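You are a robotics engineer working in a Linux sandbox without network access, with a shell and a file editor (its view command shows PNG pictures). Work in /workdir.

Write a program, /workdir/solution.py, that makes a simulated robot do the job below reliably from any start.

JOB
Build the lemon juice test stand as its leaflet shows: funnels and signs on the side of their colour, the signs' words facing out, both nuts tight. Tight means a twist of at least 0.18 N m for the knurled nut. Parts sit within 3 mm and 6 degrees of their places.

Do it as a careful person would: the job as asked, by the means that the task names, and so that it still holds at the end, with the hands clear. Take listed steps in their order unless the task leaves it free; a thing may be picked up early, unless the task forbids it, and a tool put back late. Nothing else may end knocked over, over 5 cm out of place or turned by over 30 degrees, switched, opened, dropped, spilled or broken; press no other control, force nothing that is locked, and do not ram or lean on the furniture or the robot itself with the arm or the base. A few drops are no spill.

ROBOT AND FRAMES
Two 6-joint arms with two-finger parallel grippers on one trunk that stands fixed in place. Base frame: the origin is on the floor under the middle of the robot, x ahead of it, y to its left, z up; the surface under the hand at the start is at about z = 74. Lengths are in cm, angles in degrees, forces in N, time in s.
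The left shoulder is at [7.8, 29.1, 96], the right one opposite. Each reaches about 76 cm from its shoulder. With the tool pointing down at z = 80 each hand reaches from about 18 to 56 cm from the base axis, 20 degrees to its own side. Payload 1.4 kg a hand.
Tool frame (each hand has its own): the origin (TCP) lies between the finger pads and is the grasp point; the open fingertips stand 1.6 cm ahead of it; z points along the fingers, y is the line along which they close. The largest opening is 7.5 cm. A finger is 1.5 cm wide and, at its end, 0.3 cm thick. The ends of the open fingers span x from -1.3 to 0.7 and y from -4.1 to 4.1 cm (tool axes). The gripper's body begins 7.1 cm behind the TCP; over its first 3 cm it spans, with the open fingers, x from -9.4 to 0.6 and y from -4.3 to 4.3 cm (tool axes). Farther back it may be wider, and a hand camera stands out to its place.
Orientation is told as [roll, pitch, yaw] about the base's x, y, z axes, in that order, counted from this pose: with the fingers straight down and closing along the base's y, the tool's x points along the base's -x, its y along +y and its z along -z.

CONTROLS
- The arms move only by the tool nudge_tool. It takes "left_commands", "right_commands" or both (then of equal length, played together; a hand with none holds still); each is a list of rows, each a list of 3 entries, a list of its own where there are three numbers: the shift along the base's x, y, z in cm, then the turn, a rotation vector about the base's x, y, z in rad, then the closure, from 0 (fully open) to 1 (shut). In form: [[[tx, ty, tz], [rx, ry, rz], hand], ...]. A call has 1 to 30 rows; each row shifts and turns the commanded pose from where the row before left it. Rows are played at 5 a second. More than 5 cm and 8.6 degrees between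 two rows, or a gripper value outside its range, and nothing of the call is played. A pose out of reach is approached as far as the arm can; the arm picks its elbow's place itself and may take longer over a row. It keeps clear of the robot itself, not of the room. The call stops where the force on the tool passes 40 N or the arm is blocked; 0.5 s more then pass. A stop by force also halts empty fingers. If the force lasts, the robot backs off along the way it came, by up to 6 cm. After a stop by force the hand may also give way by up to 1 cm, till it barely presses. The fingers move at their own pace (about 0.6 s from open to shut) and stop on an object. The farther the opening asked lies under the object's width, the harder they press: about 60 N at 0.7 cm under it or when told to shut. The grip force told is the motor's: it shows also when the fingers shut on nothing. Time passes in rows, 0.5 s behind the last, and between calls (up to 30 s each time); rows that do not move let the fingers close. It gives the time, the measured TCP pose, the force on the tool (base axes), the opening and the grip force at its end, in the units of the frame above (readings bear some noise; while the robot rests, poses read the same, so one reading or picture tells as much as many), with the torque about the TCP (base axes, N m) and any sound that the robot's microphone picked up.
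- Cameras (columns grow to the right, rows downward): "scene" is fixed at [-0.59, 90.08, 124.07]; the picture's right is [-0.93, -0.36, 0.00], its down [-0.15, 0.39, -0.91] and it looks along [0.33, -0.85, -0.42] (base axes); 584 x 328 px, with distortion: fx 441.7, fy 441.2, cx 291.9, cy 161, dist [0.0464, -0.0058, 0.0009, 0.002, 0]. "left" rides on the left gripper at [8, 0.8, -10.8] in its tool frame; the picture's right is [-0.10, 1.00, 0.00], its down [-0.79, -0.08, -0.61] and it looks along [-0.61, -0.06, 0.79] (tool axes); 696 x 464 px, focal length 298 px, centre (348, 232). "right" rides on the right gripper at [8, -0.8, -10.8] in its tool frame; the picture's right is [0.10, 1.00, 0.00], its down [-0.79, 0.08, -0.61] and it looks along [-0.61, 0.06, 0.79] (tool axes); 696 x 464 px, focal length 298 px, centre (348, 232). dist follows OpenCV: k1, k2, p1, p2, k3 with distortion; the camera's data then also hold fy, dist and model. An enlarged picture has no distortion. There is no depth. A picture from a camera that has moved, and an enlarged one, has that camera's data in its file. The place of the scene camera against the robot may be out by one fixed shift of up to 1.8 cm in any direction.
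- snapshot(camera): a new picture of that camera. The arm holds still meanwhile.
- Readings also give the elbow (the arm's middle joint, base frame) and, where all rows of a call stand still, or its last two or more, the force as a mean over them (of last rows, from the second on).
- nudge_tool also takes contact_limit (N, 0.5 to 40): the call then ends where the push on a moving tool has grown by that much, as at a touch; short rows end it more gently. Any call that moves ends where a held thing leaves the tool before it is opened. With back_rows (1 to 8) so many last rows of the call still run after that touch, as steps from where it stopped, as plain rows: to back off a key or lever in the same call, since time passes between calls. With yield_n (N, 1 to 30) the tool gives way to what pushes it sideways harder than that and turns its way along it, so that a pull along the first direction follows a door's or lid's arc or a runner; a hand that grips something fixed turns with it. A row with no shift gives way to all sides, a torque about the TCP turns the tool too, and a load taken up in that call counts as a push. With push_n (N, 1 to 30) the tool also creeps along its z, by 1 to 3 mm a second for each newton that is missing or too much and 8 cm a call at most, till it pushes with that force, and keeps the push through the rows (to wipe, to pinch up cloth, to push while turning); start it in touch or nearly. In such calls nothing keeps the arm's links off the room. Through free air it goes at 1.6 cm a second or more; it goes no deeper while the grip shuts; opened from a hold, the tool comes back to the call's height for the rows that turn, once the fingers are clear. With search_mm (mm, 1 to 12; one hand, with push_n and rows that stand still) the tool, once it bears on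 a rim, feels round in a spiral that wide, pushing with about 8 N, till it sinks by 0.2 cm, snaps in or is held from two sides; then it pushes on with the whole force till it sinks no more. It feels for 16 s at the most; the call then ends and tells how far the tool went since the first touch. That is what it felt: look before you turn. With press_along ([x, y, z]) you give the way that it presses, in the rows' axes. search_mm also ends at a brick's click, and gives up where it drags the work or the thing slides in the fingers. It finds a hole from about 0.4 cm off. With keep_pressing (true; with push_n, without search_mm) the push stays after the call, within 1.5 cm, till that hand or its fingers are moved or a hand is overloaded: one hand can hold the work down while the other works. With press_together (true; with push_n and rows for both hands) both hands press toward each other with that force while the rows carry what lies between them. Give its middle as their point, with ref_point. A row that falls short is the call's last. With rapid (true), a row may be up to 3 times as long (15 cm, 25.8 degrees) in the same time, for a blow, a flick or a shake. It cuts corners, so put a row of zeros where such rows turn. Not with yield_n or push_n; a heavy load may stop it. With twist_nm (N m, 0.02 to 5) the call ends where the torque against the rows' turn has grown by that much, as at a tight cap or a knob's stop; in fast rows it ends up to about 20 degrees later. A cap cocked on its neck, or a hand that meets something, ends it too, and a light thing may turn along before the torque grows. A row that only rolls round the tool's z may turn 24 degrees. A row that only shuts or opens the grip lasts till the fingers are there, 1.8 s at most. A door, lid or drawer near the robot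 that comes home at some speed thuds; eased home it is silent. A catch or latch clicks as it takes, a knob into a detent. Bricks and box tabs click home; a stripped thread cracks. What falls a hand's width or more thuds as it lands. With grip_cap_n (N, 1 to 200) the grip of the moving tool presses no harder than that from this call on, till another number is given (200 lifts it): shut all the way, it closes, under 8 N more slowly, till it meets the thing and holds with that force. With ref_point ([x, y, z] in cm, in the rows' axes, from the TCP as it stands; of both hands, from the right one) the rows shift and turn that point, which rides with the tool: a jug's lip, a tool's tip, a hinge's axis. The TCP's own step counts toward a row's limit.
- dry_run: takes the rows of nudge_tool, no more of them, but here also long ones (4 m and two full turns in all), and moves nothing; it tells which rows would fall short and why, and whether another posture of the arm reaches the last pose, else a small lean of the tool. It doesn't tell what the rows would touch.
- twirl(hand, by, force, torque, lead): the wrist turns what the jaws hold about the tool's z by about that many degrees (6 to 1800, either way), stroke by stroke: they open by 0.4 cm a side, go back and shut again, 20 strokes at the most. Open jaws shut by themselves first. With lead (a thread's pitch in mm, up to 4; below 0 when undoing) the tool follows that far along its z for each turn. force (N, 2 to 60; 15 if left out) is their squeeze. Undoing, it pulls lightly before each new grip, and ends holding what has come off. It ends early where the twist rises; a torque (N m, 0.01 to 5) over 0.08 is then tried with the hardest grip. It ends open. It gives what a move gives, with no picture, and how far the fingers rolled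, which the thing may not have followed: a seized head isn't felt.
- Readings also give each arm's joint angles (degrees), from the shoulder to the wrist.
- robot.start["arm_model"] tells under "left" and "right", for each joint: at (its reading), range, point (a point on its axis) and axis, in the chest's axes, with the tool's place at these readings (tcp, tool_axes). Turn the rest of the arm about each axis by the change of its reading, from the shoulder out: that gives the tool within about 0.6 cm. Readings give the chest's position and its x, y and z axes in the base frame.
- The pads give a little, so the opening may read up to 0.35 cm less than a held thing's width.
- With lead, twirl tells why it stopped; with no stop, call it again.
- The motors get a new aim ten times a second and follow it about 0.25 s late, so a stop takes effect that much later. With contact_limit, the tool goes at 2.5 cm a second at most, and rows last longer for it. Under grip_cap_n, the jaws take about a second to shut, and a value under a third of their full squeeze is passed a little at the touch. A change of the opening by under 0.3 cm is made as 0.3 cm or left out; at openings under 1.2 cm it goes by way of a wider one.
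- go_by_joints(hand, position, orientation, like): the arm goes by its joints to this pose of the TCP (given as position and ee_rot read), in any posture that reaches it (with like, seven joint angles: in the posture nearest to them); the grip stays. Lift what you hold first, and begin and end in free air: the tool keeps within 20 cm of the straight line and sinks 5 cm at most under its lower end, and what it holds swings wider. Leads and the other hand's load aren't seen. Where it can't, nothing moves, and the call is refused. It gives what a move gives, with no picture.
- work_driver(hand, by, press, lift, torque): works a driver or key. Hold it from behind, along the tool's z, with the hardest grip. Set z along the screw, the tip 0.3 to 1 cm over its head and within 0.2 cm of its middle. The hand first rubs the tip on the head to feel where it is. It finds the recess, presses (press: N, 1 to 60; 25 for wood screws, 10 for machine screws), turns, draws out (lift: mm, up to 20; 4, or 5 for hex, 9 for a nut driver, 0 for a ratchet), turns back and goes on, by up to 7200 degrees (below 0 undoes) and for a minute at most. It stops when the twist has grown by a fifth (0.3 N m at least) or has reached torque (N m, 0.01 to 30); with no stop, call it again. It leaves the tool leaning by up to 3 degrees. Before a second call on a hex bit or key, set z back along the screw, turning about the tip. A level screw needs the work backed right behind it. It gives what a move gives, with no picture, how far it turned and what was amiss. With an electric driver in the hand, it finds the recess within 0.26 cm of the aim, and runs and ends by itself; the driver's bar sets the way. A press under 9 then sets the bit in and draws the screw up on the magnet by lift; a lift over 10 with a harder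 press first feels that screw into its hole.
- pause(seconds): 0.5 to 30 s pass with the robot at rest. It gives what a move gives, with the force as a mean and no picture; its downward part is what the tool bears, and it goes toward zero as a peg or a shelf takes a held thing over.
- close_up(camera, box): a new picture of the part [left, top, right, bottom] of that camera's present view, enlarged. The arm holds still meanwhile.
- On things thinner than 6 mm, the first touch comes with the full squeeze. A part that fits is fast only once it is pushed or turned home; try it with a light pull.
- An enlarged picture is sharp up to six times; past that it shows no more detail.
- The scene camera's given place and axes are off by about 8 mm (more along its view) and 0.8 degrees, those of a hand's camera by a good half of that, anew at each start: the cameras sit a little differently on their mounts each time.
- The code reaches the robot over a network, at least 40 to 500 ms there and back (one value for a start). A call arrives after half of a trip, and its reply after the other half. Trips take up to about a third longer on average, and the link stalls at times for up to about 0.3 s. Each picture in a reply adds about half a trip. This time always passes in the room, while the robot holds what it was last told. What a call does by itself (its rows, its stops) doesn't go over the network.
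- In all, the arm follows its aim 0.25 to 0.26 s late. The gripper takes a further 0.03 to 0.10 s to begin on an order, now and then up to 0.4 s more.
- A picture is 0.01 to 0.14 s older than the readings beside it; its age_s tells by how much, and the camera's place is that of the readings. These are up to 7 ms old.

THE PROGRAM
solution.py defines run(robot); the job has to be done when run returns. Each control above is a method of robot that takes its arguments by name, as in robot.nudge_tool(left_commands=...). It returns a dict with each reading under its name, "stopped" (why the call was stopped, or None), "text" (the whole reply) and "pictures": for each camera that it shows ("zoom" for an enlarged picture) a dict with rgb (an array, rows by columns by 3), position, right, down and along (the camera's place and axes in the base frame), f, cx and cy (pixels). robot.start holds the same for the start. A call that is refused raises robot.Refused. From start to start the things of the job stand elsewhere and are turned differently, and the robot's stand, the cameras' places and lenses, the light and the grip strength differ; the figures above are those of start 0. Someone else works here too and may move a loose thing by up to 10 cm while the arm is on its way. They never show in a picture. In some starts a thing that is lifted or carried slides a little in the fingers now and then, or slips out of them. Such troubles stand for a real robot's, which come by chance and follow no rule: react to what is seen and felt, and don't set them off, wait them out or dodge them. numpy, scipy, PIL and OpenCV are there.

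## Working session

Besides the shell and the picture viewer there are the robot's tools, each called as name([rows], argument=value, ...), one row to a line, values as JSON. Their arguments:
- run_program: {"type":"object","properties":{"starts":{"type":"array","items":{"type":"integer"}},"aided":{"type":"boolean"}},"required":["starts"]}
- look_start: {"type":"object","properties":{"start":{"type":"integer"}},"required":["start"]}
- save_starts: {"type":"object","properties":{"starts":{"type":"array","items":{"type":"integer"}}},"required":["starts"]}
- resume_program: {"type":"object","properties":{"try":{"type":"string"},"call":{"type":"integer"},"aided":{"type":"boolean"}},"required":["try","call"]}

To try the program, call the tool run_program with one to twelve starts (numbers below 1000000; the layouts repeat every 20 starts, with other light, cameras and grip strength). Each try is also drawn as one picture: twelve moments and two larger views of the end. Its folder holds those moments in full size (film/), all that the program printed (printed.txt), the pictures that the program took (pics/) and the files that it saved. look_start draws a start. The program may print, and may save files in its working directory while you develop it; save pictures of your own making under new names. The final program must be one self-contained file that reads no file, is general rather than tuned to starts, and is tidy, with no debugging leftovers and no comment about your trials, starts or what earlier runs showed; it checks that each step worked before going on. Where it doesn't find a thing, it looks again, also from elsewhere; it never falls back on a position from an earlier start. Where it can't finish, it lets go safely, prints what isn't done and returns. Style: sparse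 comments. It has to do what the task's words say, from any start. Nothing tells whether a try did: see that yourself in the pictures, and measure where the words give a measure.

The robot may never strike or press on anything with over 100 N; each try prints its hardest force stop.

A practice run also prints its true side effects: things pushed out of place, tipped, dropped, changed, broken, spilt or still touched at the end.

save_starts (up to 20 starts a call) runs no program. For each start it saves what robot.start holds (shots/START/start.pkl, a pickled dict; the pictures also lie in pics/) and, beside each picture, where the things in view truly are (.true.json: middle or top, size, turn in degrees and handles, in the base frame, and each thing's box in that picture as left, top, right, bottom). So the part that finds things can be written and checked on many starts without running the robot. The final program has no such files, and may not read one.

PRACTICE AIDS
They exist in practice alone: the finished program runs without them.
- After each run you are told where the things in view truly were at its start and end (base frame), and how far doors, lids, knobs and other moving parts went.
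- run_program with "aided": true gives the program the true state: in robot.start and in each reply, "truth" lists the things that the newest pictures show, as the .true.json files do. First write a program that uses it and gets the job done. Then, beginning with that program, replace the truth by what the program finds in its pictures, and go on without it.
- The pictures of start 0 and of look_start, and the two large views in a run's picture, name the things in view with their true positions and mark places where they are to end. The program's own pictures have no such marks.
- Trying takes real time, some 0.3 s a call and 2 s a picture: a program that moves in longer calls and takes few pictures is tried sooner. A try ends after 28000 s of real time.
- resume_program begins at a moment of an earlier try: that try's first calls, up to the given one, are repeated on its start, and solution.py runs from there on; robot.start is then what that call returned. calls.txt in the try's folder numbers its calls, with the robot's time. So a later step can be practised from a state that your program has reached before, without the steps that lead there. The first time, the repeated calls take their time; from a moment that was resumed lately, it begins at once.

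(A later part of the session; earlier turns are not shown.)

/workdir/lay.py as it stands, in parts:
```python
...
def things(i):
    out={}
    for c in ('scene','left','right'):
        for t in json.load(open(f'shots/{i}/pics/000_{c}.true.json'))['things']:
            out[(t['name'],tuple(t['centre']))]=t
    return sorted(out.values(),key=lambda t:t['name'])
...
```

View /workdir/v/a.png

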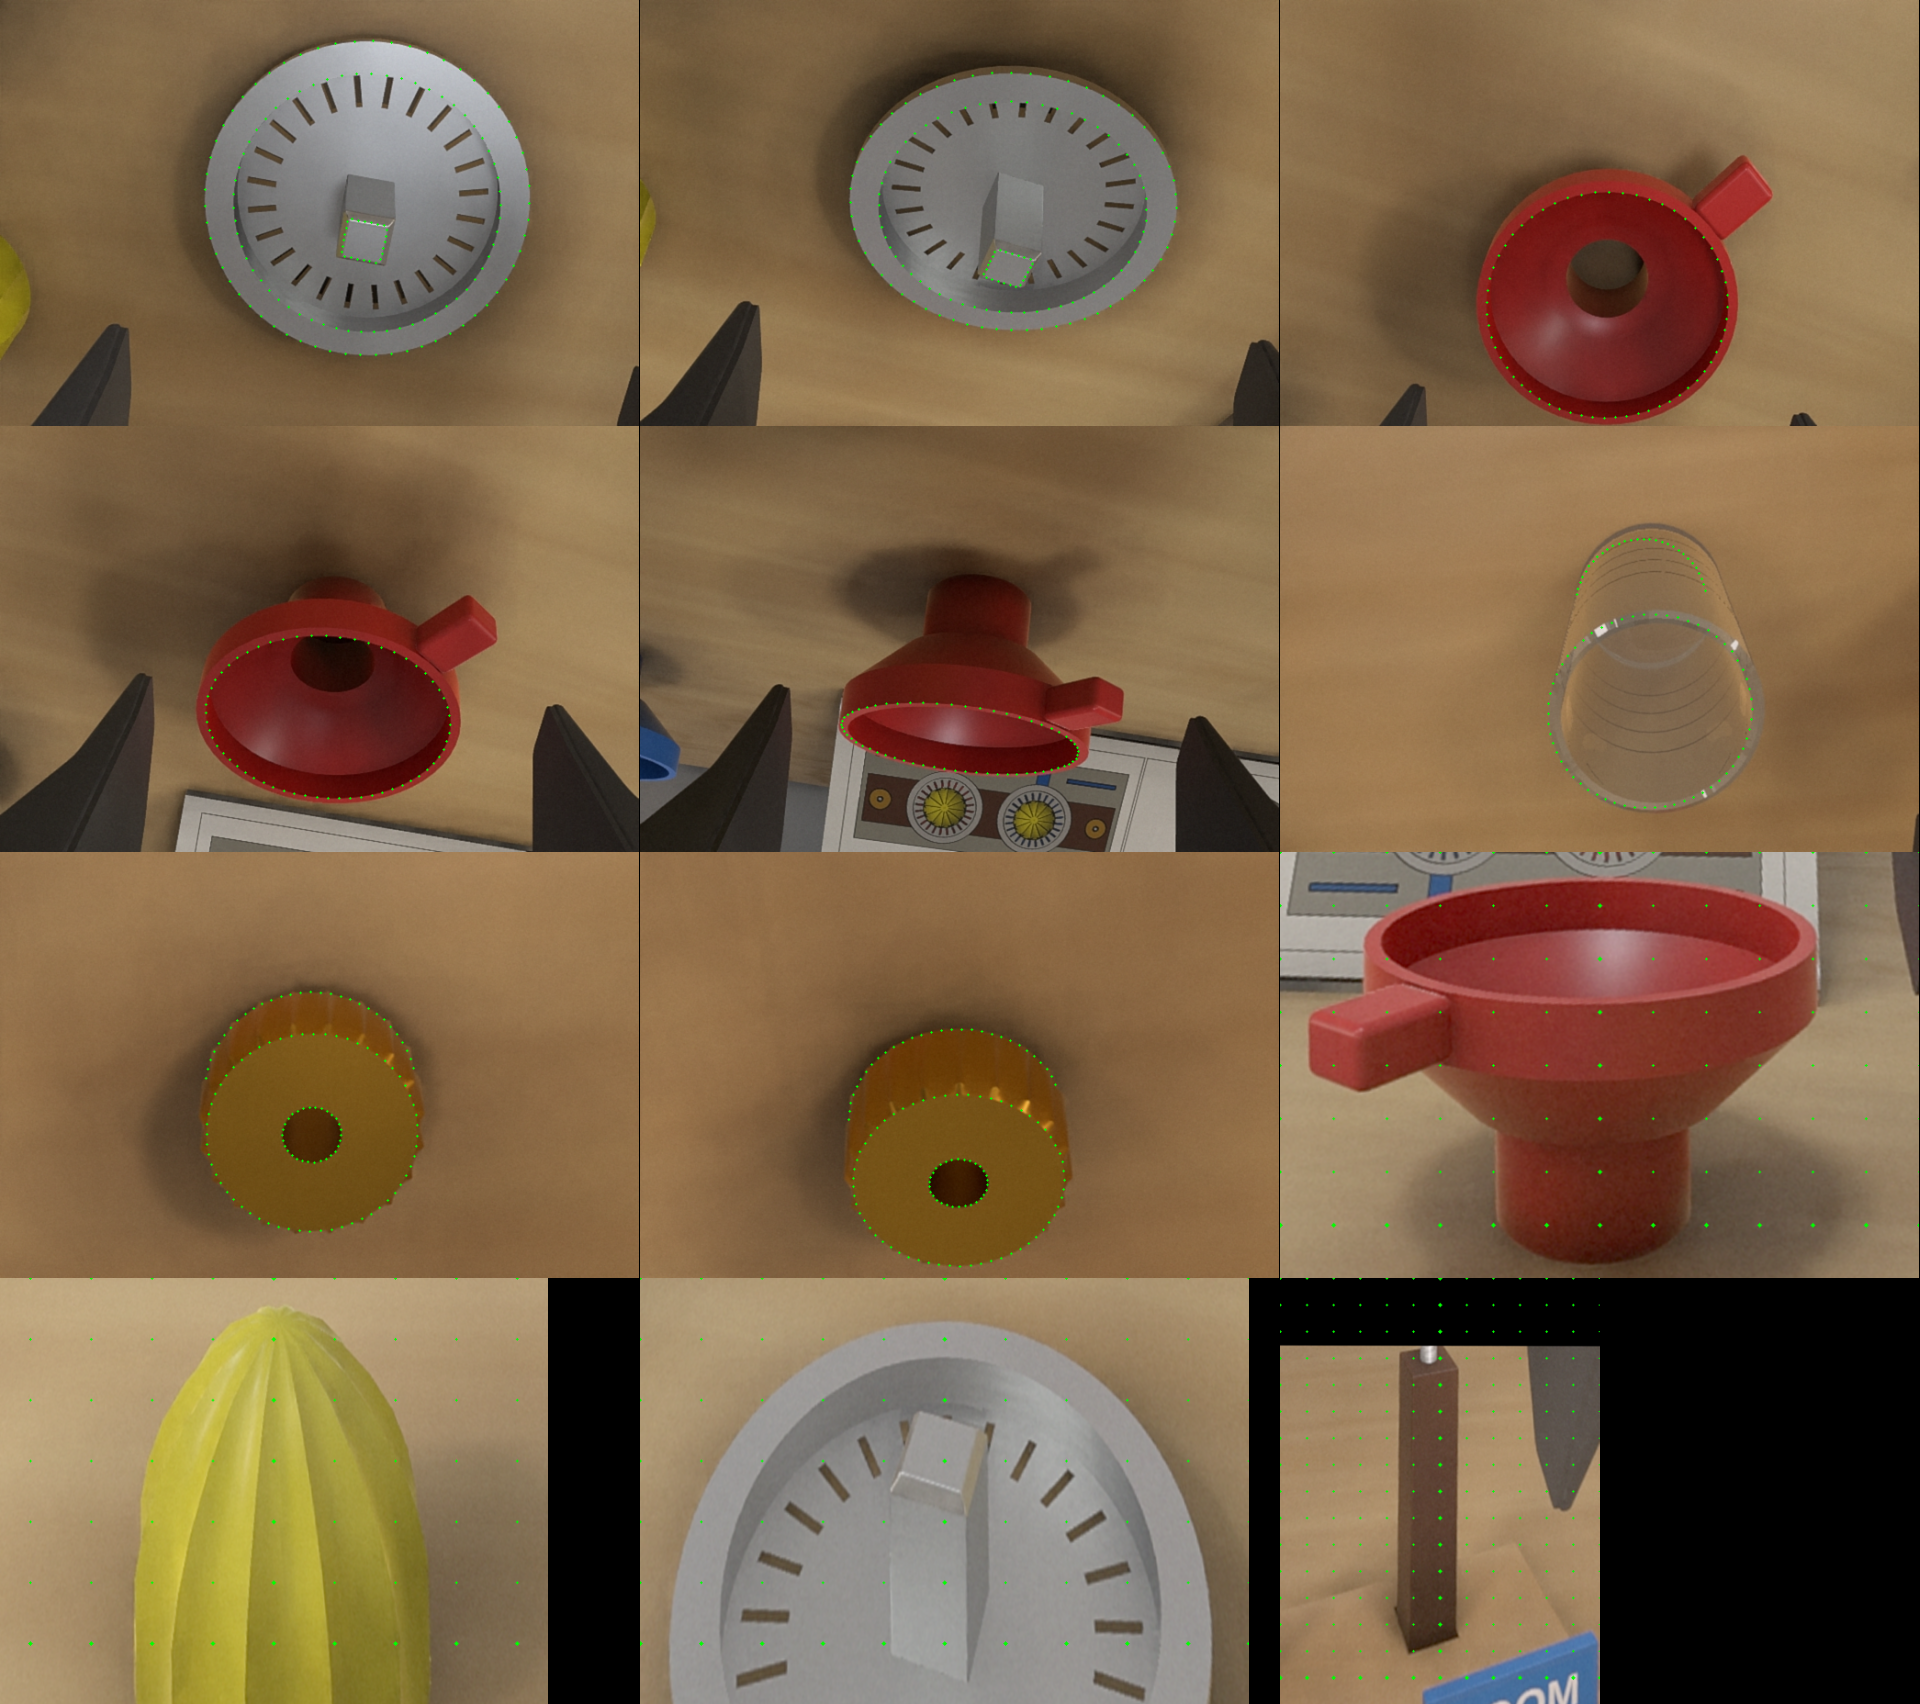

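```bash
cd /workdir && ls -la . dev runs && cat dev/base.py
```

```text
.:
total 64
drwxr-xr-x  8 agent agent 4096 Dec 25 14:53 .
drwxr-xr-x 22 root  root  4096 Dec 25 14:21 ..
drwxr-xr-x  2 agent agent 4096 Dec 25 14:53 dev
-rw-r--r--  1 agent agent  823 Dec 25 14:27 kin0.py
-rw-r--r--  1 agent agent 1458 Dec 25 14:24 lay.py
-rw-r--r--  1 agent agent  735 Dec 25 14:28 mont.py
drwxr-xr-x  2 agent agent 4096 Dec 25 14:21 pics
-rw-r--r--  1 agent agent  603 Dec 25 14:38 plot.py
drwxr-xr-x 13 agent agent 4096 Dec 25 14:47 runs
drwxr-xr-x 22 agent agent 4096 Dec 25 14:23 shots
-rw-r--r--  1 agent agent 8455 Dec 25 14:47 solution.py
drwxr-xr-x  3 agent agent 4096 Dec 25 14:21 start0
drwxr-xr-x  2 agent agent 4096 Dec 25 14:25 v

dev:
total 68
drwxr-xr-x 2 agent agent 4096 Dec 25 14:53 .
drwxr-xr-x 8 agent agent 4096 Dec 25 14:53 ..
-rw-r--r-- 1 agent agent 3603 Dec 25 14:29 an.py
-rw-r--r-- 1 agent agent 6190 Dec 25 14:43 base.py
-rw-r--r-- 1 agent agent  982 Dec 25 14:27 e1.py
-rw-r--r-- 1 agent agent 1217 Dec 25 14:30 e2.py
-rw-r--r-- 1 agent agent  577 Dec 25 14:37 e3.py
-rw-r--r-- 1 agent agent 1225 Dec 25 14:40 e4.py
-rw-r--r-- 1 agent agent 2151 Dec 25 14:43 e5.py
-rw-r--r-- 1 agent agent 1537 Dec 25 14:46 e6.py
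-rw-r--r-- 1 agent agent 2265 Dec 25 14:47 e7.py
-rw-r--r-- 1 agent agent 1150 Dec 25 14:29 g1.py
-rw-r--r-- 1 agent agent 1818 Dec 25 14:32 g2.py
-rw-r--r-- 1 agent agent 2396 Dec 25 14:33 g3.py
-rw-r--r-- 1 agent agent  953 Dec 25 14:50 g4.py
-rw-r--r-- 1 agent agent 2644 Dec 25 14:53 g5.py

runs:
total 52
drwxr-xr-x 13 agent agent 4096 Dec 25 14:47 .
drwxr-xr-x  8 agent agent 4096 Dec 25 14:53 ..
drwxr-xr-x  3 agent agent 4096 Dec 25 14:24 002_start1
drwxr-xr-x  4 agent agent 4096 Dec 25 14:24 003_start11
drwxr-xr-x  4 agent agent 4096 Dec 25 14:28 004_start0
drwxr-xr-x  4 agent agent 4096 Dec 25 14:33 005_start0
drwxr-xr-x  4 agent agent 4096 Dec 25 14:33 005_start14
drwxr-xr-x  4 agent agent 4096 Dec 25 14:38 006_start0
drwxr-xr-x  4 agent agent 4096 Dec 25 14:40 007_start0
drwxr-xr-x  4 agent agent 4096 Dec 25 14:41 008_start0
drwxr-xr-x  4 agent agent 4096 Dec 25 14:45 009_start0
drwxr-xr-x  4 agent agent 4096 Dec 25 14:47 010_start0
drwxr-xr-x  4 agent agent 4096 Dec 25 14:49 011_start0
import pickle, time
import numpy as np, cv2
from scipy.spatial.transform import Rotation as Ro
R0=np.diag([-1.,1,-1])
SG={'left':-1,'right':1}
def rot(ax,deg):
    v=np.zeros(3);v['xyz'.index(ax)]=np.radians(deg);return Ro.from_rotvec(v).as_matrix()
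def ee2R(e): return Ro.from_euler('xyz',e,degrees=True).as_matrix()@R0
def R2ee(R): return Ro.from_matrix(R@R0).as_euler('xyz',degrees=True)
def fk(h,q):
    s=SG[h];q1,q2,_,q4,q5,q6,q7=q
    R=rot('z',s*q1);p=np.array([6,-30*s,96.])+R@[2,0,0]
    R=R@rot('y',q2);p=p+R@[0,0,26.4]
    R=R@rot('y',q4);p=p+R@[-6,0,24.5]
    R=R@rot('y',q5);p=p+R@[0,0,7.4]
    R=R@rot('x',s*(q6-90))@rot('z',s*q7)
    return p+R@[4.4,0,16.63],R
def ik(h,p,R):
    s=SG[h];w=p-R@[4.4,0,16.63]-[6,-30*s,96.]
    ph=np.degrees(np.arctan2(w[1],w[0]));M=rot('z',-ph)@R
    b=np.degrees(np.arctan2(M[0,2],M[2,2]))%360;c=np.degrees(np.arcsin(-M[1,2]))
    N=rot('x',-c)@rot('y',-b)@M;r=np.degrees(np.arctan2(N[1,0],N[0,0]))
    x=np.hypot(w[0],w[1])-2-7.4*np.sin(np.radians(b));z=w[2]-7.4*np.cos(np.radians(b))
    L1,L2=26.4,np.hypot(6,24.5);d=np.hypot(x,z)
    ce=(d*d-L1*L1-L2*L2)/(2*L1*L2)
    if ce>1: return None
    e=np.arccos(ce);q2=np.degrees(np.arctan2(x,z)-np.arctan2(L2*np.sin(e),L1+L2*np.cos(e)))
    q4=np.degrees(e+np.arctan2(6,24.5))
    return np.array([s*ph,q2,0,q4,b-q2-q4,90+s*c,s*r])
def toolR(yaw=0,tilt=0,roll=0):
    return rot('z',yaw)@rot('y',-tilt)@rot('z',roll)@R0
CAM={'left':(np.array([8,.8,-10.8]),np.array([[-.1,1,0],[-.79,-.08,-.61],[-.61,-.06,.79]]).T),
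     'right':(np.array([8,-.8,-10.8]),np.array([[.1,1,0],[-.79,.08,-.61],[-.61,.06,.79]]).T)}
class Bot:
    def __init__(s,robot):
        s.r=robot;s.log=[];s.last=robot.start;s.cmd={};s.g={'left':0,'right':0}
        for h in SG: s.cmd[h]=s.pose(h)
        s.log.append(('start',{},robot.start,None))
    def pose(s,h): return np.array(s.last[h+'_position']),ee2R(s.last[h+'_ee_rot'])
    def call(s,name,**kw):
        t=time.time();r=getattr(s.r,name)(**kw)
        if 'left_position' in r: s.last=r
        s.log.append((name,kw,r,dict(s.cmd)));s.dt=time.time()-t
        return r
    def move(s,h,p,R=None,g=None,step=3.,rstep=7.,hold=0,**kw):
        p0,Ra=s.cmd[h];p=np.array(p,float);R=Ra if R is None else R
        if g is not None: s.g[h]=g
        rv=Ro.from_matrix(R@Ra.T).as_rotvec()
        n=max(1,int(np.ceil(max(np.linalg.norm(p-p0)/step,np.degrees(np.linalg.norm(rv))/rstep))))
        rows=[[((p-p0)/n).tolist(),(rv/n).tolist(),s.g[h]]]*n+[[[0,0,0],[0,0,0],s.g[h]]]*hold
        s.cmd[h]=(p,R)
        for i in range(0,len(rows),30):
            r=s.call('nudge_tool',**{h+'_commands':rows[i:i+30]},**kw)
            if r['stopped']: break
        pm,Rm=s.pose(h)
        say(h,'t',r['time_s'],'cmd',p.round(2),'err',(pm-p).round(2),np.degrees(Ro.from_matrix(Rm@R.T).as_rotvec()).round(1),'F',r[h+'_contact_force'],'w',r[h+'_grip_width'],r[h+'_finger_force'],r['stopped'],'real %.1f'%s.dt,list(r.get('pictures',{})))
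        return r
    def snap(s,c): return s.call('snapshot',camera=c)['pictures'][c]
    def zoom_at(s,h,X,size,pic=None):
        p,R=s.pose(h);c=p+R@CAM[h][0];v=(R@CAM[h][1]).T@(np.array(X)-c)
        u=298*v[:2]/v[2]+[348,232];w=298*size/v[2]/2
        box=[max(0,u[0]-1.5*w),max(0,u[1]-w),min(696,u[0]+1.5*w),min(464,u[1]+w)]
        return s.call('close_up',camera=h,box=[int(b) for b in box])['pictures']['zoom']
    def look_pose(s,h,X,dist,yaw,tilt,up=20):
        R=toolR(yaw,tilt);d=CAM[h][1]@[0,-np.sin(np.radians(up)),np.cos(np.radians(up))]
        return np.array(X)-R@(CAM[h][0]+dist*d),R
    def save(s): pickle.dump(s.log,open('log.pkl','wb'))
def say(*a): print(*a,file=open('say.txt','a'))
JJ=[0,1,3,4,5,6]
def jac(h,q):
    p,R=fk(h,q);Jm=[]
    for j in JJ:
        p2,R2=fk(h,q+np.eye(7)[j]*.01);Jm.append(np.r_[(p2-p)/100,Ro.from_matrix(R2@R.T).as_rotvec()]/np.radians(.01))
    return np.array(Jm).T
def playq(b,h,Q,**kw):
    rows=[];p0,Ra=b.cmd[h]
    for q in Q:
        p,R=fk(h,q);rows.append([(p-p0).tolist(),Ro.from_matrix(R@Ra.T).as_rotvec().tolist(),b.g[h]]);p0,Ra=p,R
    b.cmd[h]=(p0,Ra)
    for i in range(0,len(rows),30):
        r=b.call('nudge_tool',**{h+'_commands':rows[i:i+30]},**kw)
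        if r['stopped']: break
    return r
def qmeas(b,h):
    q=np.array(b.last[h+'_joint angles'],float);p,R=b.pose(h);p2,R2=fk(h,q);Jm=jac(h,q)
    A=np.vstack([Jm[:3]*100*np.pi/180/.012,Jm[3:]/.04,np.eye(6)/.035])
    y=np.r_[(p-p2)/.012,np.degrees(Ro.from_matrix(R@R2.T).as_rotvec())/.04,np.zeros(6)]
    q[JJ]+=np.linalg.lstsq(A,y,rcond=None)[0];return q
OFF={'left':np.array([-0.14,-0.06,0,0.99,2.22,0.62,0.22]),'right':np.array([0.34,0.16,0,0.35,1.28,2.58,-1.06])}
FR=np.array([.35,1.2,0,.9,1.1,1.,.9]);BI={'left':np.array([0,.1,0,-.7,.2,0,0]),'right':np.array([0,0,0,-.1,0,0,0.])}
def tpose(b,h): return fk(h,qmeas(b,h)+OFF[h])
def goto(b,h,p,R=None,g=None,step=2.5,fix=2,**kw):
    if g is not None: b.g[h]=g
    p=np.array(p,float)
    for it in range(fix+1):
        q0=qmeas(b,h);p0,Ra=fk(h,q0+OFF[h]);R=Ra if R is None else R
        if it and np.linalg.norm(p-p0)<.15: break
        rv=Ro.from_matrix(R@Ra.T).as_rotvec()
        n=int(np.ceil(max(np.linalg.norm(p-p0)/step,np.degrees(np.linalg.norm(rv))/step/2.)*1.5))+2
        Q=[];pq=q0;sg=np.zeros(7)
        for t in np.arange(1,n+1)/n:
            t=t*t*(3-2*t);q=ik(h,p0+(p-p0)*t,Ro.from_rotvec(rv*t).as_matrix()@Ra)-OFF[h]
            d=q-pq;m=np.abs(d)>.1;sg[m]=np.sign(d[m]);pq=np.where(m,q,pq)
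            Q.append(q+BI[h]+sg*FR*min(1,(len(Q)+1)/2))
        r=playq(b,h,Q,**kw)
        if r['stopped']: break
    pm,Rm=tpose(b,h)
    say(h,'t',r['time_s'],'to',p.round(2),'err',(pm-p).round(2),np.degrees(Ro.from_matrix(Rm@R.T).as_rotvec()).round(1),'F',r[h+'_contact_force'],'w',r[h+'_grip_width'],r[h+'_finger_force'],r['stopped'],it)
    return r
def grip(b,h,w,**kw):
    b.g[h]=1-w/7.5;r=b.call('nudge_tool',**{h+'_commands':[[[0,0,0],[0,0,0],b.g[h]]]*3},**kw)
    say(h,'grip',r[h+'_grip_width'],r[h+'_finger_force'],r['stopped']);return r
def truth(b,name,near=None):
    T=[t for t in b.r.start['truth'] if t['name']==name]
    return min(T,key=lambda t:0 if near is None else np.linalg.norm(np.array(t['centre'][:2])-near))
```

```bash
cd /workdir && cat dev/an.py dev/g2.py dev/g5.py lay.py mont.py plot.py
```

```text
import sys,json,glob
sys.path.insert(0,'/workdir');sys.path.insert(0,'/workdir/dev')
from base import *
from mont import mont
np.set_printoptions(precision=2,suppress=True,linewidth=200)
def load(f):
    f=f.replace('.png','');j=json.load(open(f+'.json'));j['rgb']=cv2.imread(f+'.png')[:,:,::-1].copy()
    for k in('position','right','down','along'): j[k]=np.array(j[k])
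    return j
def camR(p): return np.array([p['right'],p['down'],p['along']]).T
def proj(p,X):
    v=(np.asarray(X,float)-p['position'])@camR(p)
    return v[...,:2]/v[...,2:]*p['f']+[p['cx'],p['cy']]
def ray(p,u):
    u=np.asarray(u,float);d=np.concatenate([(u-[p['cx'],p['cy']])/p['f'],np.ones(u.shape[:-1]+(1,))],-1)
    return d@camR(p).T
def onz(p,u,z):
    d=ray(p,u);return p['position']+d*((z-p['position'][2])/d[...,2:])
def rect(p,c,yaw,sx,sy,S,grid=True):
    a=np.arange(-sx/2,sx/2,1/S);b=np.arange(sy/2,-sy/2,-1/S)
    A,B=np.meshgrid(a,b);X=np.stack([A,B,0*A],-1)@rot('z',yaw).T+c
    u=proj(p,X).astype(np.float32)-0.5
    im=cv2.remap(p['rgb'][:,:,::-1].copy(),u[...,0],u[...,1],cv2.INTER_CUBIC)
    if grid:
      for i in range(-int(sx/2),int(sx/2)+1):
        x=int(round((i+sx/2)*S));cv2.line(im,(x,0),(x,12),(0,255,0));cv2.putText(im,str(i),(x-5,25),0,.4,(0,255,0))
      for i in range(-int(sy/2),int(sy/2)+1):
        y=int(round((sy/2-i)*S));cv2.line(im,(0,y),(12,y),(0,255,0));cv2.putText(im,str(i),(14,y+4),0,.4,(0,255,0))
    return im
from scipy.optimize import least_squares
from scipy.ndimage import map_coordinates, gaussian_filter
def seg(a,b,n=12,m=0.1):
    a=np.array(a,float);b=np.array(b,float);t=np.linspace(m,1-m,n)[:,None];P=a+(b-a)*t
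    return np.stack([P,P+(b-a)*1e-3],1)
def box(cx,cy,z,hx,hy,n=(12,12)):
    C=[(cx-hx,cy-hy,z),(cx+hx,cy-hy,z),(cx+hx,cy+hy,z),(cx-hx,cy+hy,z)]
    return np.concatenate([seg(C[i],C[(i+1)%4],n[i%2]) for i in range(4)])
def circ(cx,cy,z,r,n=40,a0=0,a1=360):
    a=np.radians(np.linspace(a0,a1,n,endpoint=False));f=lambda a:np.stack([cx+r*np.cos(a),cy+r*np.sin(a),z+0*a],-1)
    return np.stack([f(a),f(a+1e-3)],1)
def T(x,P): return P@Ro.from_rotvec(x[3:6]).as_matrix().T+x[:3]
def find(p,X,w):
    U=proj(p,X);u=U[:,0];t=U[:,1]-u;t/=np.linalg.norm(t,axis=1)[:,None];n=np.stack([t[:,1],-t[:,0]],1)
    if 'g' not in p: p['g']=gaussian_filter(np.sqrt(p['rgb'].astype(float))*16,(.7,.7,0))
    s=np.arange(-w-1,w+1.01,.5)
    pr=0
    for k in(-1.5,0,1.5):
        S=u[:,None]+n[:,None]*s[None,:,None]+t[:,None]*k-.5
        pr=pr+np.stack([map_coordinates(p['g'][...,c],[S[...,1],S[...,0]],order=1,mode='nearest') for c in range(3)],-1)/3
    g=np.linalg.norm(pr[:,2:]-pr[:,:-2],axis=-1);s=s[1:-1]
    i=np.argmax((g*np.exp(-.5*(s/w)**2))[:,1:-1],1)+1;r=np.arange(len(u))
    a,b,c=g[r,i-1],g[r,i],g[r,i+1];d=s[i]+.5*np.clip(.5*(a-c)/np.minimum(a-2*b+c,-1e-6),-1,1)
    ok=(b>4)&(u[:,0]>3)&(u[:,1]>3)&(u[:,0]<p['rgb'].shape[1]-3)&(u[:,1]<p['rgb'].shape[0]-3)
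    return u+n*d[:,None],n,ok
def fitm(pics,model,x0,ws=(8,5,3,2,2),prior=None):
    x=np.array(x0,float)
    for w in ws:
        E=[find(p,X,w) for p,X in zip(pics,model(x))]
        def res(x):
            r=[(((proj(p,X[:,0])-e)*n).sum(1)*ok) for p,X,(e,n,ok) in zip(pics,model(x),E)]
            if prior is not None: r.append(prior(x))
            return np.concatenate(r)
        x=least_squares(res,x,loss='cauchy',f_scale=w/5).x
    return x,np.median(np.abs(res(x)))
def draw(p,X,s=2):
    im=cv2.resize(p['rgb'][:,:,::-1],None,fx=s,fy=s,interpolation=cv2.INTER_CUBIC)
    for u in proj(p,X[:,0] if X.ndim==3 else X): cv2.circle(im,(int(u[0]*s),int(u[1]*s)),1,(0,255,0),-1)
    return im
from an import *
def slab():
    g=[10.8,-4.2,2.86,.26,12.5,1,.945,5.2,1,2.675,2.13]
    return np.concatenate([box(0,0,0,14.8,6,(40,16))]+[np.concatenate([box(s*g[0],g[1],0,g[2],g[3],(10,1)),box(s*g[4],g[5],0,g[6],g[6],(3,3)),circ(s*g[7],g[8],0,g[9],30),circ(s*g[7],g[8],0,g[10],24)]) for s in(1,-1)])
M=slab()
def slabpose(p,x0):
    im=p['rgb'].astype(float);s=im.sum(-1)+30
    red=(im[...,0]-1.9*im[...,1])/s>.03;blue=(im[...,2]-1.5*im[...,0])/s>.02
    from scipy.ndimage import distance_transform_edt as edt
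    D=[edt(~red),edt(~blue)];C=[circ(5.2,1,0,2.4,24)[:,0],circ(-5.2,1,0,2.4,24)[:,0]]
    def res(d):
        x=x0+np.r_[d[:3],0,0,d[3]];r=[]
        for Di,Ci in zip(D,C):
            u=proj(p,T(x,Ci))-.5;r.append(map_coordinates(Di,[u[:,1],u[:,0]],order=1,mode='nearest'))
        return np.r_[np.concatenate(r),d[:3]*.5,d[3]*30]
    best=min((least_squares(res,[a,b,0,0],loss='cauchy',f_scale=3,x_scale=[1,1,1,.1]) for a in(-1.5,1.5) for b in (-1.5,1.5)),key=lambda r:r.cost).x
    x,e=fitm([p],lambda x:[T(x,M)],x0+np.r_[best[:3],0,0,best[3]],(10,8,6,4,3,2,1.5))
    return x,e
if __name__=='__main__':
  for run in sys.argv[1:]:
    L=pickle.load(open(run+'/log.pkl','rb'))
    S=[t for t in L[0][2]['truth'] if t['name']=='marble slab'][0]
    x0=np.r_[np.array(S['centre'])+[0,0,1.1],0,0,np.radians(S['yaw'])]
    out=[]
    for i,(n,kw,r,cmd) in enumerate(L):
        if n=='snapshot':
            h=kw['camera'];p=r['pictures'][h];x,e=slabpose(p,x0);m=L[i-1][2]
            out.append(dict(h=h,x=x,e=e,x0=x0,cmd=cmd[h],q=m[h+'_joint angles'],p=m[h+'_position'],ee=m[h+'_ee_rot'],cp=p['position'],cR=camR(p),F=m[h+'_contact_force'],Tq=m[h+'_torque']))
    pickle.dump(out,open(run+'/fit.pkl','wb'))
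    print(np.array([o['e'] for o in out]))
    print(list(L[2][2].keys()),list(L[3][2].keys()))
from g2 import *
CO={'left':([-0.35,-0.61,0.37],[0.22,0.17,0.02],[1.3,0,0]),'right':([-0.28,-0.72,-0.53],[0.67,0.54,-0.69],[.45,.65,.2])}
def calpics(run):
  L=pickle.load(open(glob.glob(f'runs/{run}*/log.pkl')[0],'rb'));out=[]
  for i,(n,kw,r,cmd) in enumerate(L):
    if 'left_position' in r: last=r
    if n in('snapshot','close_up'):
        h=kw['camera'];p=dict(list(r['pictures'].values())[0]);b=Bot.__new__(Bot);b.last=last
        q=qmeas(b,h);P,R=fk(h,q);mp=R.T@(p['position']-P);mR=R.T@camR(p)
        P,R=fk(h,q+OFF[h]);cR=R@mR@Ro.from_rotvec(np.radians(CO[h][1])).as_matrix();p['position']=P+R@(mp+CO[h][0])+CO[h][2];p['right'],p['down'],p['along']=cR.T
        out.append(p)
  return out
def side(p,c,W,H,S,z0=74):
    d=np.r_[c[:2],0]-p['position'];d[2]=0;d/=np.linalg.norm(d);e=np.cross(d,[0,0,1])
    A,B=np.meshgrid(np.arange(-W/2,W/2,1/S),np.arange(H,-1,-1/S));X=np.r_[c[:2],z0]+A[...,None]*e+B[...,None]*[0,0,1]
    u=proj(p,X).astype(np.float32)-.5;im=cv2.remap((255*(p['rgb'][:,:,::-1]/255.)**.7).astype(np.uint8),u[...,0],u[...,1],cv2.INTER_CUBIC)
    for i in range(-int(W/2),int(W/2)+1):
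        for k in range(0,int(H)+1): cv2.circle(im,(int((i+W/2)*S),int((H-k)*S)),1 if i and k else 2,(0,255,0),-1)
    return im
if __name__=='__main__':
    P=calpics('004')[1::2]
    def fit(name,idx,c,model,g,ws=(14,10,6,4,3,2)):
        ps=[P[i] for i in idx];n=len(ps)
        def M(x): return [model(x[3*n:],p,c+x[3*k:3*k+3])+c+x[3*k:3*k+3] for k,p in enumerate(ps)]
        x,e=fitm(ps,M,np.r_[np.zeros(3*n),g],ws,prior=lambda x:x[:3*n]*3)
        print(name,x[:3*n],x[3*n:].round(3).tolist(),round(e,2));return [draw(p,X,1) for p,X in zip(ps,M(x))]
    ims=[]
    ims+=fit('sieve',[0,1],np.array([36.3,-21.1,74]),lambda g,p,c:np.concatenate([circ(0,0,g[0],4.3,60),circ(0,0,g[0],g[1],60),box(0,0,0,g[2],g[2],(6,6))@rot('z',177).T+[0,0,3.2]*np.ones((24,2,1))]),[1,3.5,.5])
    ims+=fit('funnel',[4,5,6],np.array([53.4,-21.8,74])+rot('z',-118)@[0,.95,0],lambda g,p,c:np.concatenate([circ(0,0,5.4,g[0],60),circ(0,0,5.4,g[1],60)]),[4.25,3.9])
    ims+=fit('glass',[11],np.array([27.2,35.1,74]),lambda g,p,c:np.concatenate([circ(0,0,7.6,2.2,60),circ(0,0,7.6,g[0],60),circ(0,0,0,g[1],30,100,260)]),[2,1.9])
    ims+=fit('nut',[12,13],np.array([35.6,23.3,74]),lambda g,p,c:np.concatenate([circ(0,0,1.6,g[0],60),circ(0,0,1.6,g[1],30),circ(0,0,0,g[2],30,100,260)]),[1.2,.33,1.25],(30,20,14,8,4,3))
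    ims+=[side(P[6],np.array([53.4,-21.8,74])+rot('z',-118)@[0,.95,0],12,7,55),side(P[3],np.array([40.6,-33.1]),9,6,65),side(P[1],np.array([36.3,-21.1]),10,6,65),side(P[10],np.array([53.3,29.5]),12,15,30)]
    mont(ims,'v/a.png',3,640)
import json,pickle,numpy as np,cv2
def things(i):
    out={}
    for c in ('scene','left','right'):
        for t in json.load(open(f'shots/{i}/pics/000_{c}.true.json'))['things']:
            out[(t['name'],tuple(t['centre']))]=t
    return sorted(out.values(),key=lambda t:t['name'])
if __name__=='__main__':
  ims=[]
  for i in range(20):
    d=pickle.load(open(f'shots/{i}/start.pkl','rb'))
    T=things(i)
    print(i,len(T),d['left_position'],d['left_ee_rot'],d['right_position'],d['right_ee_rot'],T[0]['foot_top_z'][0])
    S=3.5
    im=np.full((280,420,3),255,np.uint8)
    P=lambda x,y:(int(210-y*S),int(280-x*S))
    for t in T:
        c=t['centre'];s=t['size'];a=np.radians(t['yaw'])
        R=np.array([[np.cos(a),-np.sin(a)],[np.sin(a),np.cos(a)]])
        pts=np.array([P(*(np.array(c[:2])+R@np.array([u*s[0]/2,v*s[1]/2]))) for u,v in((1,1),(1,-1),(-1,-1),(-1,1))])
        n=t['name']
        col=(0,0,255) if 'red' in n else (255,0,0) if 'blue' in n else (0,200,200) if 'cone' in n else (0,140,200) if 'nut' in n else (0,160,0) if 'glass' in n else (0,0,0)
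        cv2.polylines(im,[pts],True,col,1)
        cv2.line(im,P(*c[:2]),P(*(np.array(c[:2])+R@np.array([s[0]/2,0]))),col,1)
    for y in(30,-30): cv2.circle(im,P(6,y),4,(0,0,0),-1); cv2.circle(im,P(6,y),int(50*S),(200,200,200),1)
    cv2.putText(im,str(i),(5,20),0,0.7,(0,0,0),2)
    ims.append(im)
  cv2.imwrite('v/lay.png',np.vstack([np.hstack(ims[r*4:r*4+4]) for r in range(5)]))
import sys,cv2,numpy as np,glob
def mont(files,out,cols=3,w=620):
    ims=[]
    for f in files:
        im=cv2.imread(f) if isinstance(f,str) else f
        h=int(w*464/696);s=min(w/im.shape[1],h/im.shape[0]);im=cv2.resize(im,None,fx=s,fy=s,interpolation=cv2.INTER_AREA if s<1 else cv2.INTER_CUBIC)
        c=np.zeros((h,w,3),np.uint8);c[:im.shape[0],:im.shape[1]]=im[:h,:w]
        if isinstance(f,str): cv2.putText(c,f.split('/')[-1][:-4],(4,16),0,0.55,(0,255,0),1)
        ims.append(c)
    while len(ims)%cols: ims.append(np.zeros_like(ims[0]))
    cv2.imwrite(out,np.vstack([np.hstack(ims[i:i+cols]) for i in range(0,len(ims),cols)]))
if __name__=='__main__':
    mont(sys.argv[4:],sys.argv[1],int(sys.argv[2]),int(sys.argv[3]))
import cv2,numpy as np
def plot(series,W=600,H=300,title=''):
    im=np.full((H,W,3),255,np.uint8);A=np.concatenate([np.asarray(s,float) for s in series]);lo,hi=A.min(0),A.max(0);hi=np.maximum(hi,lo+1e-6)
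    cols=[(255,0,0),(0,0,255),(0,160,0),(0,150,200),(200,0,200),(0,0,0)]
    for s,c in zip(series,cols):
        P=((np.asarray(s,float)-lo)/(hi-lo)*[W-20,-(H-30)]+[10,H-10]).astype(int)
        cv2.polylines(im,[P],False,c,1)
        for p in P: cv2.circle(im,tuple(p),2,c,-1)
    cv2.putText(im,f'{title} x {lo[0]:.2f}..{hi[0]:.2f} y {lo[1]:.2f}..{hi[1]:.2f}',(5,14),0,.5,(0,0,0))
    return im
```

```bash
cd /workdir && ls start0/pics shots/0 shots/0/pics && python3 -c "
import json
from lay import things
for t in things(0): print(t)
" && python3 mont.py v/a.png 2 900 start0/pics/000_scene.png start0/pics/000_left.png start0/pics/000_right.png runs/011_start0/film.png; ls runs/004_start0/pics | head -80
```

```text
shots/0:
pics
start.pkl

shots/0/pics:
000_left.json
000_left.png
000_left.true.json
000_right.json
000_right.png
000_right.true.json
000_scene.json
000_scene.png
000_scene.true.json

start0/pics:
000_left.json
000_left.png
000_right.json
000_right.png
000_scene.json
000_scene.png
{'name': 'blue funnel', 'centre': [66.7, -37.2, 76.7], 'size': [8.5, 10.4, 5.4], 'yaw': -74.0, 'tilt': 0, 'foot_top_z': [74.0, 79.4], 'box': [135, 288, 170, 324]}
{'name': 'blue sign', 'centre': [47.8, 27.7, 77.7], 'size': [5.6, 0.4, 4.6], 'yaw': -79.0, 'tilt': 0, 'foot_top_z': [75.4, 80.0], 'box': [537, 273, 587, 293]}
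{'name': 'funnel bridge', 'centre': [30.9, 4.5, 74.6], 'size': [28.4, 5.6, 1.2], 'yaw': -90.0, 'tilt': 0, 'foot_top_z': [74.0, 75.2], 'box': [337, 104, 573, 187]}
{'name': 'knurled nut', 'centre': [35.6, 23.3, 74.8], 'size': [2.6, 2.6, 1.6], 'yaw': -103.0, 'tilt': 0, 'foot_top_z': [74.0, 75.6], 'box': [559, 192, 584, 212]}
{'name': 'knurled nut', 'centre': [23.8, 7.9, 74.8], 'size': [2.6, 2.6, 1.6], 'yaw': 1.0, 'tilt': 0, 'foot_top_z': [74.0, 75.6], 'box': [492, 79, 520, 106]}
{'name': 'marble slab', 'centre': [44.0, 4.0, 75.1], 'size': [29.6, 12.0, 2.2], 'yaw': -101.0, 'tilt': 0, 'foot_top_z': [74.0, 76.2], 'box': [312, 161, 529, 271]}
{'name': 'pip sieve', 'centre': [36.3, -21.1, 75.6], 'size': [8.6, 8.6, 3.2], 'yaw': 177.0, 'tilt': 0, 'foot_top_z': [74.0, 77.2], 'box': [213, 123, 281, 187]}
{'name': 'pip sieve', 'centre': [30.1, -34.3, 75.6], 'size': [8.6, 8.6, 3.2], 'yaw': -23.0, 'tilt': 0, 'foot_top_z': [74.0, 77.2], 'box': [85, 44, 168, 127]}
{'name': 'reamer cone', 'centre': [21.5, 0.7, 76.7], 'size': [4.8, 4.8, 5.4], 'yaw': 163.0, 'tilt': 0, 'foot_top_z': [74.0, 79.4], 'box': [426, 30, 478, 85]}
{'name': 'reamer cone', 'centre': [40.6, -33.1, 76.7], 'size': [4.8, 4.8, 5.4], 'yaw': -130.0, 'tilt': 0, 'foot_top_z': [74.0, 79.4], 'box': [135, 153, 183, 195]}
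{'name': 'red funnel', 'centre': [53.4, -21.8, 76.7], 'size': [8.5, 10.4, 5.4], 'yaw': -118.0, 'tilt': 0, 'foot_top_z': [74.0, 79.4]}
{'name': 'red sign', 'centre': [46.1, 36.3, 77.7], 'size': [5.6, 0.4, 4.6], 'yaw': -79.0, 'tilt': 0, 'foot_top_z': [75.4, 80.0], 'box': [594, 273, 649, 293]}
{'name': 'square post', 'centre': [52.0, 36.6, 81.4], 'size': [1.8, 1.8, 14.0], 'yaw': -79.0, 'tilt': 0, 'foot_top_z': [74.4, 88.4], 'box': [583, 295, 642, 366]}
{'name': 'square post', 'centre': [53.3, 29.5, 81.4], 'size': [1.8, 1.8, 14.0], 'yaw': -79.0, 'tilt': 0, 'foot_top_z': [74.4, 88.4], 'box': [542, 295, 591, 366]}
{'name': 'test glass', 'centre': [27.8, 44.2, 77.8], 'size': [4.4, 4.4, 7.6], 'yaw': -43.0, 'tilt': 0, 'foot_top_z': [74.0, 81.6]}
{'name': 'test glass', 'centre': [27.2, 35.1, 77.8], 'size': [4.4, 4.4, 7.6], 'yaw': 159.0, 'tilt': 0, 'foot_top_z': [74.0, 81.6], 'box': [677, 147, 696, 178]}
000_left.json
000_left.png
000_right.json
000_right.png
000_scene.json
000_scene.png
008_right.json
008_right.png
009_zoom.json
009_zoom.png
011_right.json
011_right.png
013_zoom.json
013_zoom.png
015_right.json
015_right.png
016_zoom.json
016_zoom.png
019_right.json
019_right.png
020_zoom.json
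020_zoom.png
022_right.json
022_right.png
023_zoom.json
023_zoom.png
026_right.json
026_right.png
027_zoom.json
027_zoom.png
029_right.json
029_right.png
030_zoom.json
030_zoom.png
034_left.json
034_left.png
035_zoom.json
035_zoom.png
038_left.json
038_left.png
039_zoom.json
039_zoom.png
041_left.json
041_left.png
042_zoom.json
042_zoom.png
045_left.json
045_left.png
046_zoom.json
046_zoom.png
048_left.json
048_left.png
049_zoom.json
049_zoom.png
052_left.json
052_left.png
053_zoom.json
053_zoom.png
055_left.json
055_left.png
056_zoom.json
056_zoom.png
```

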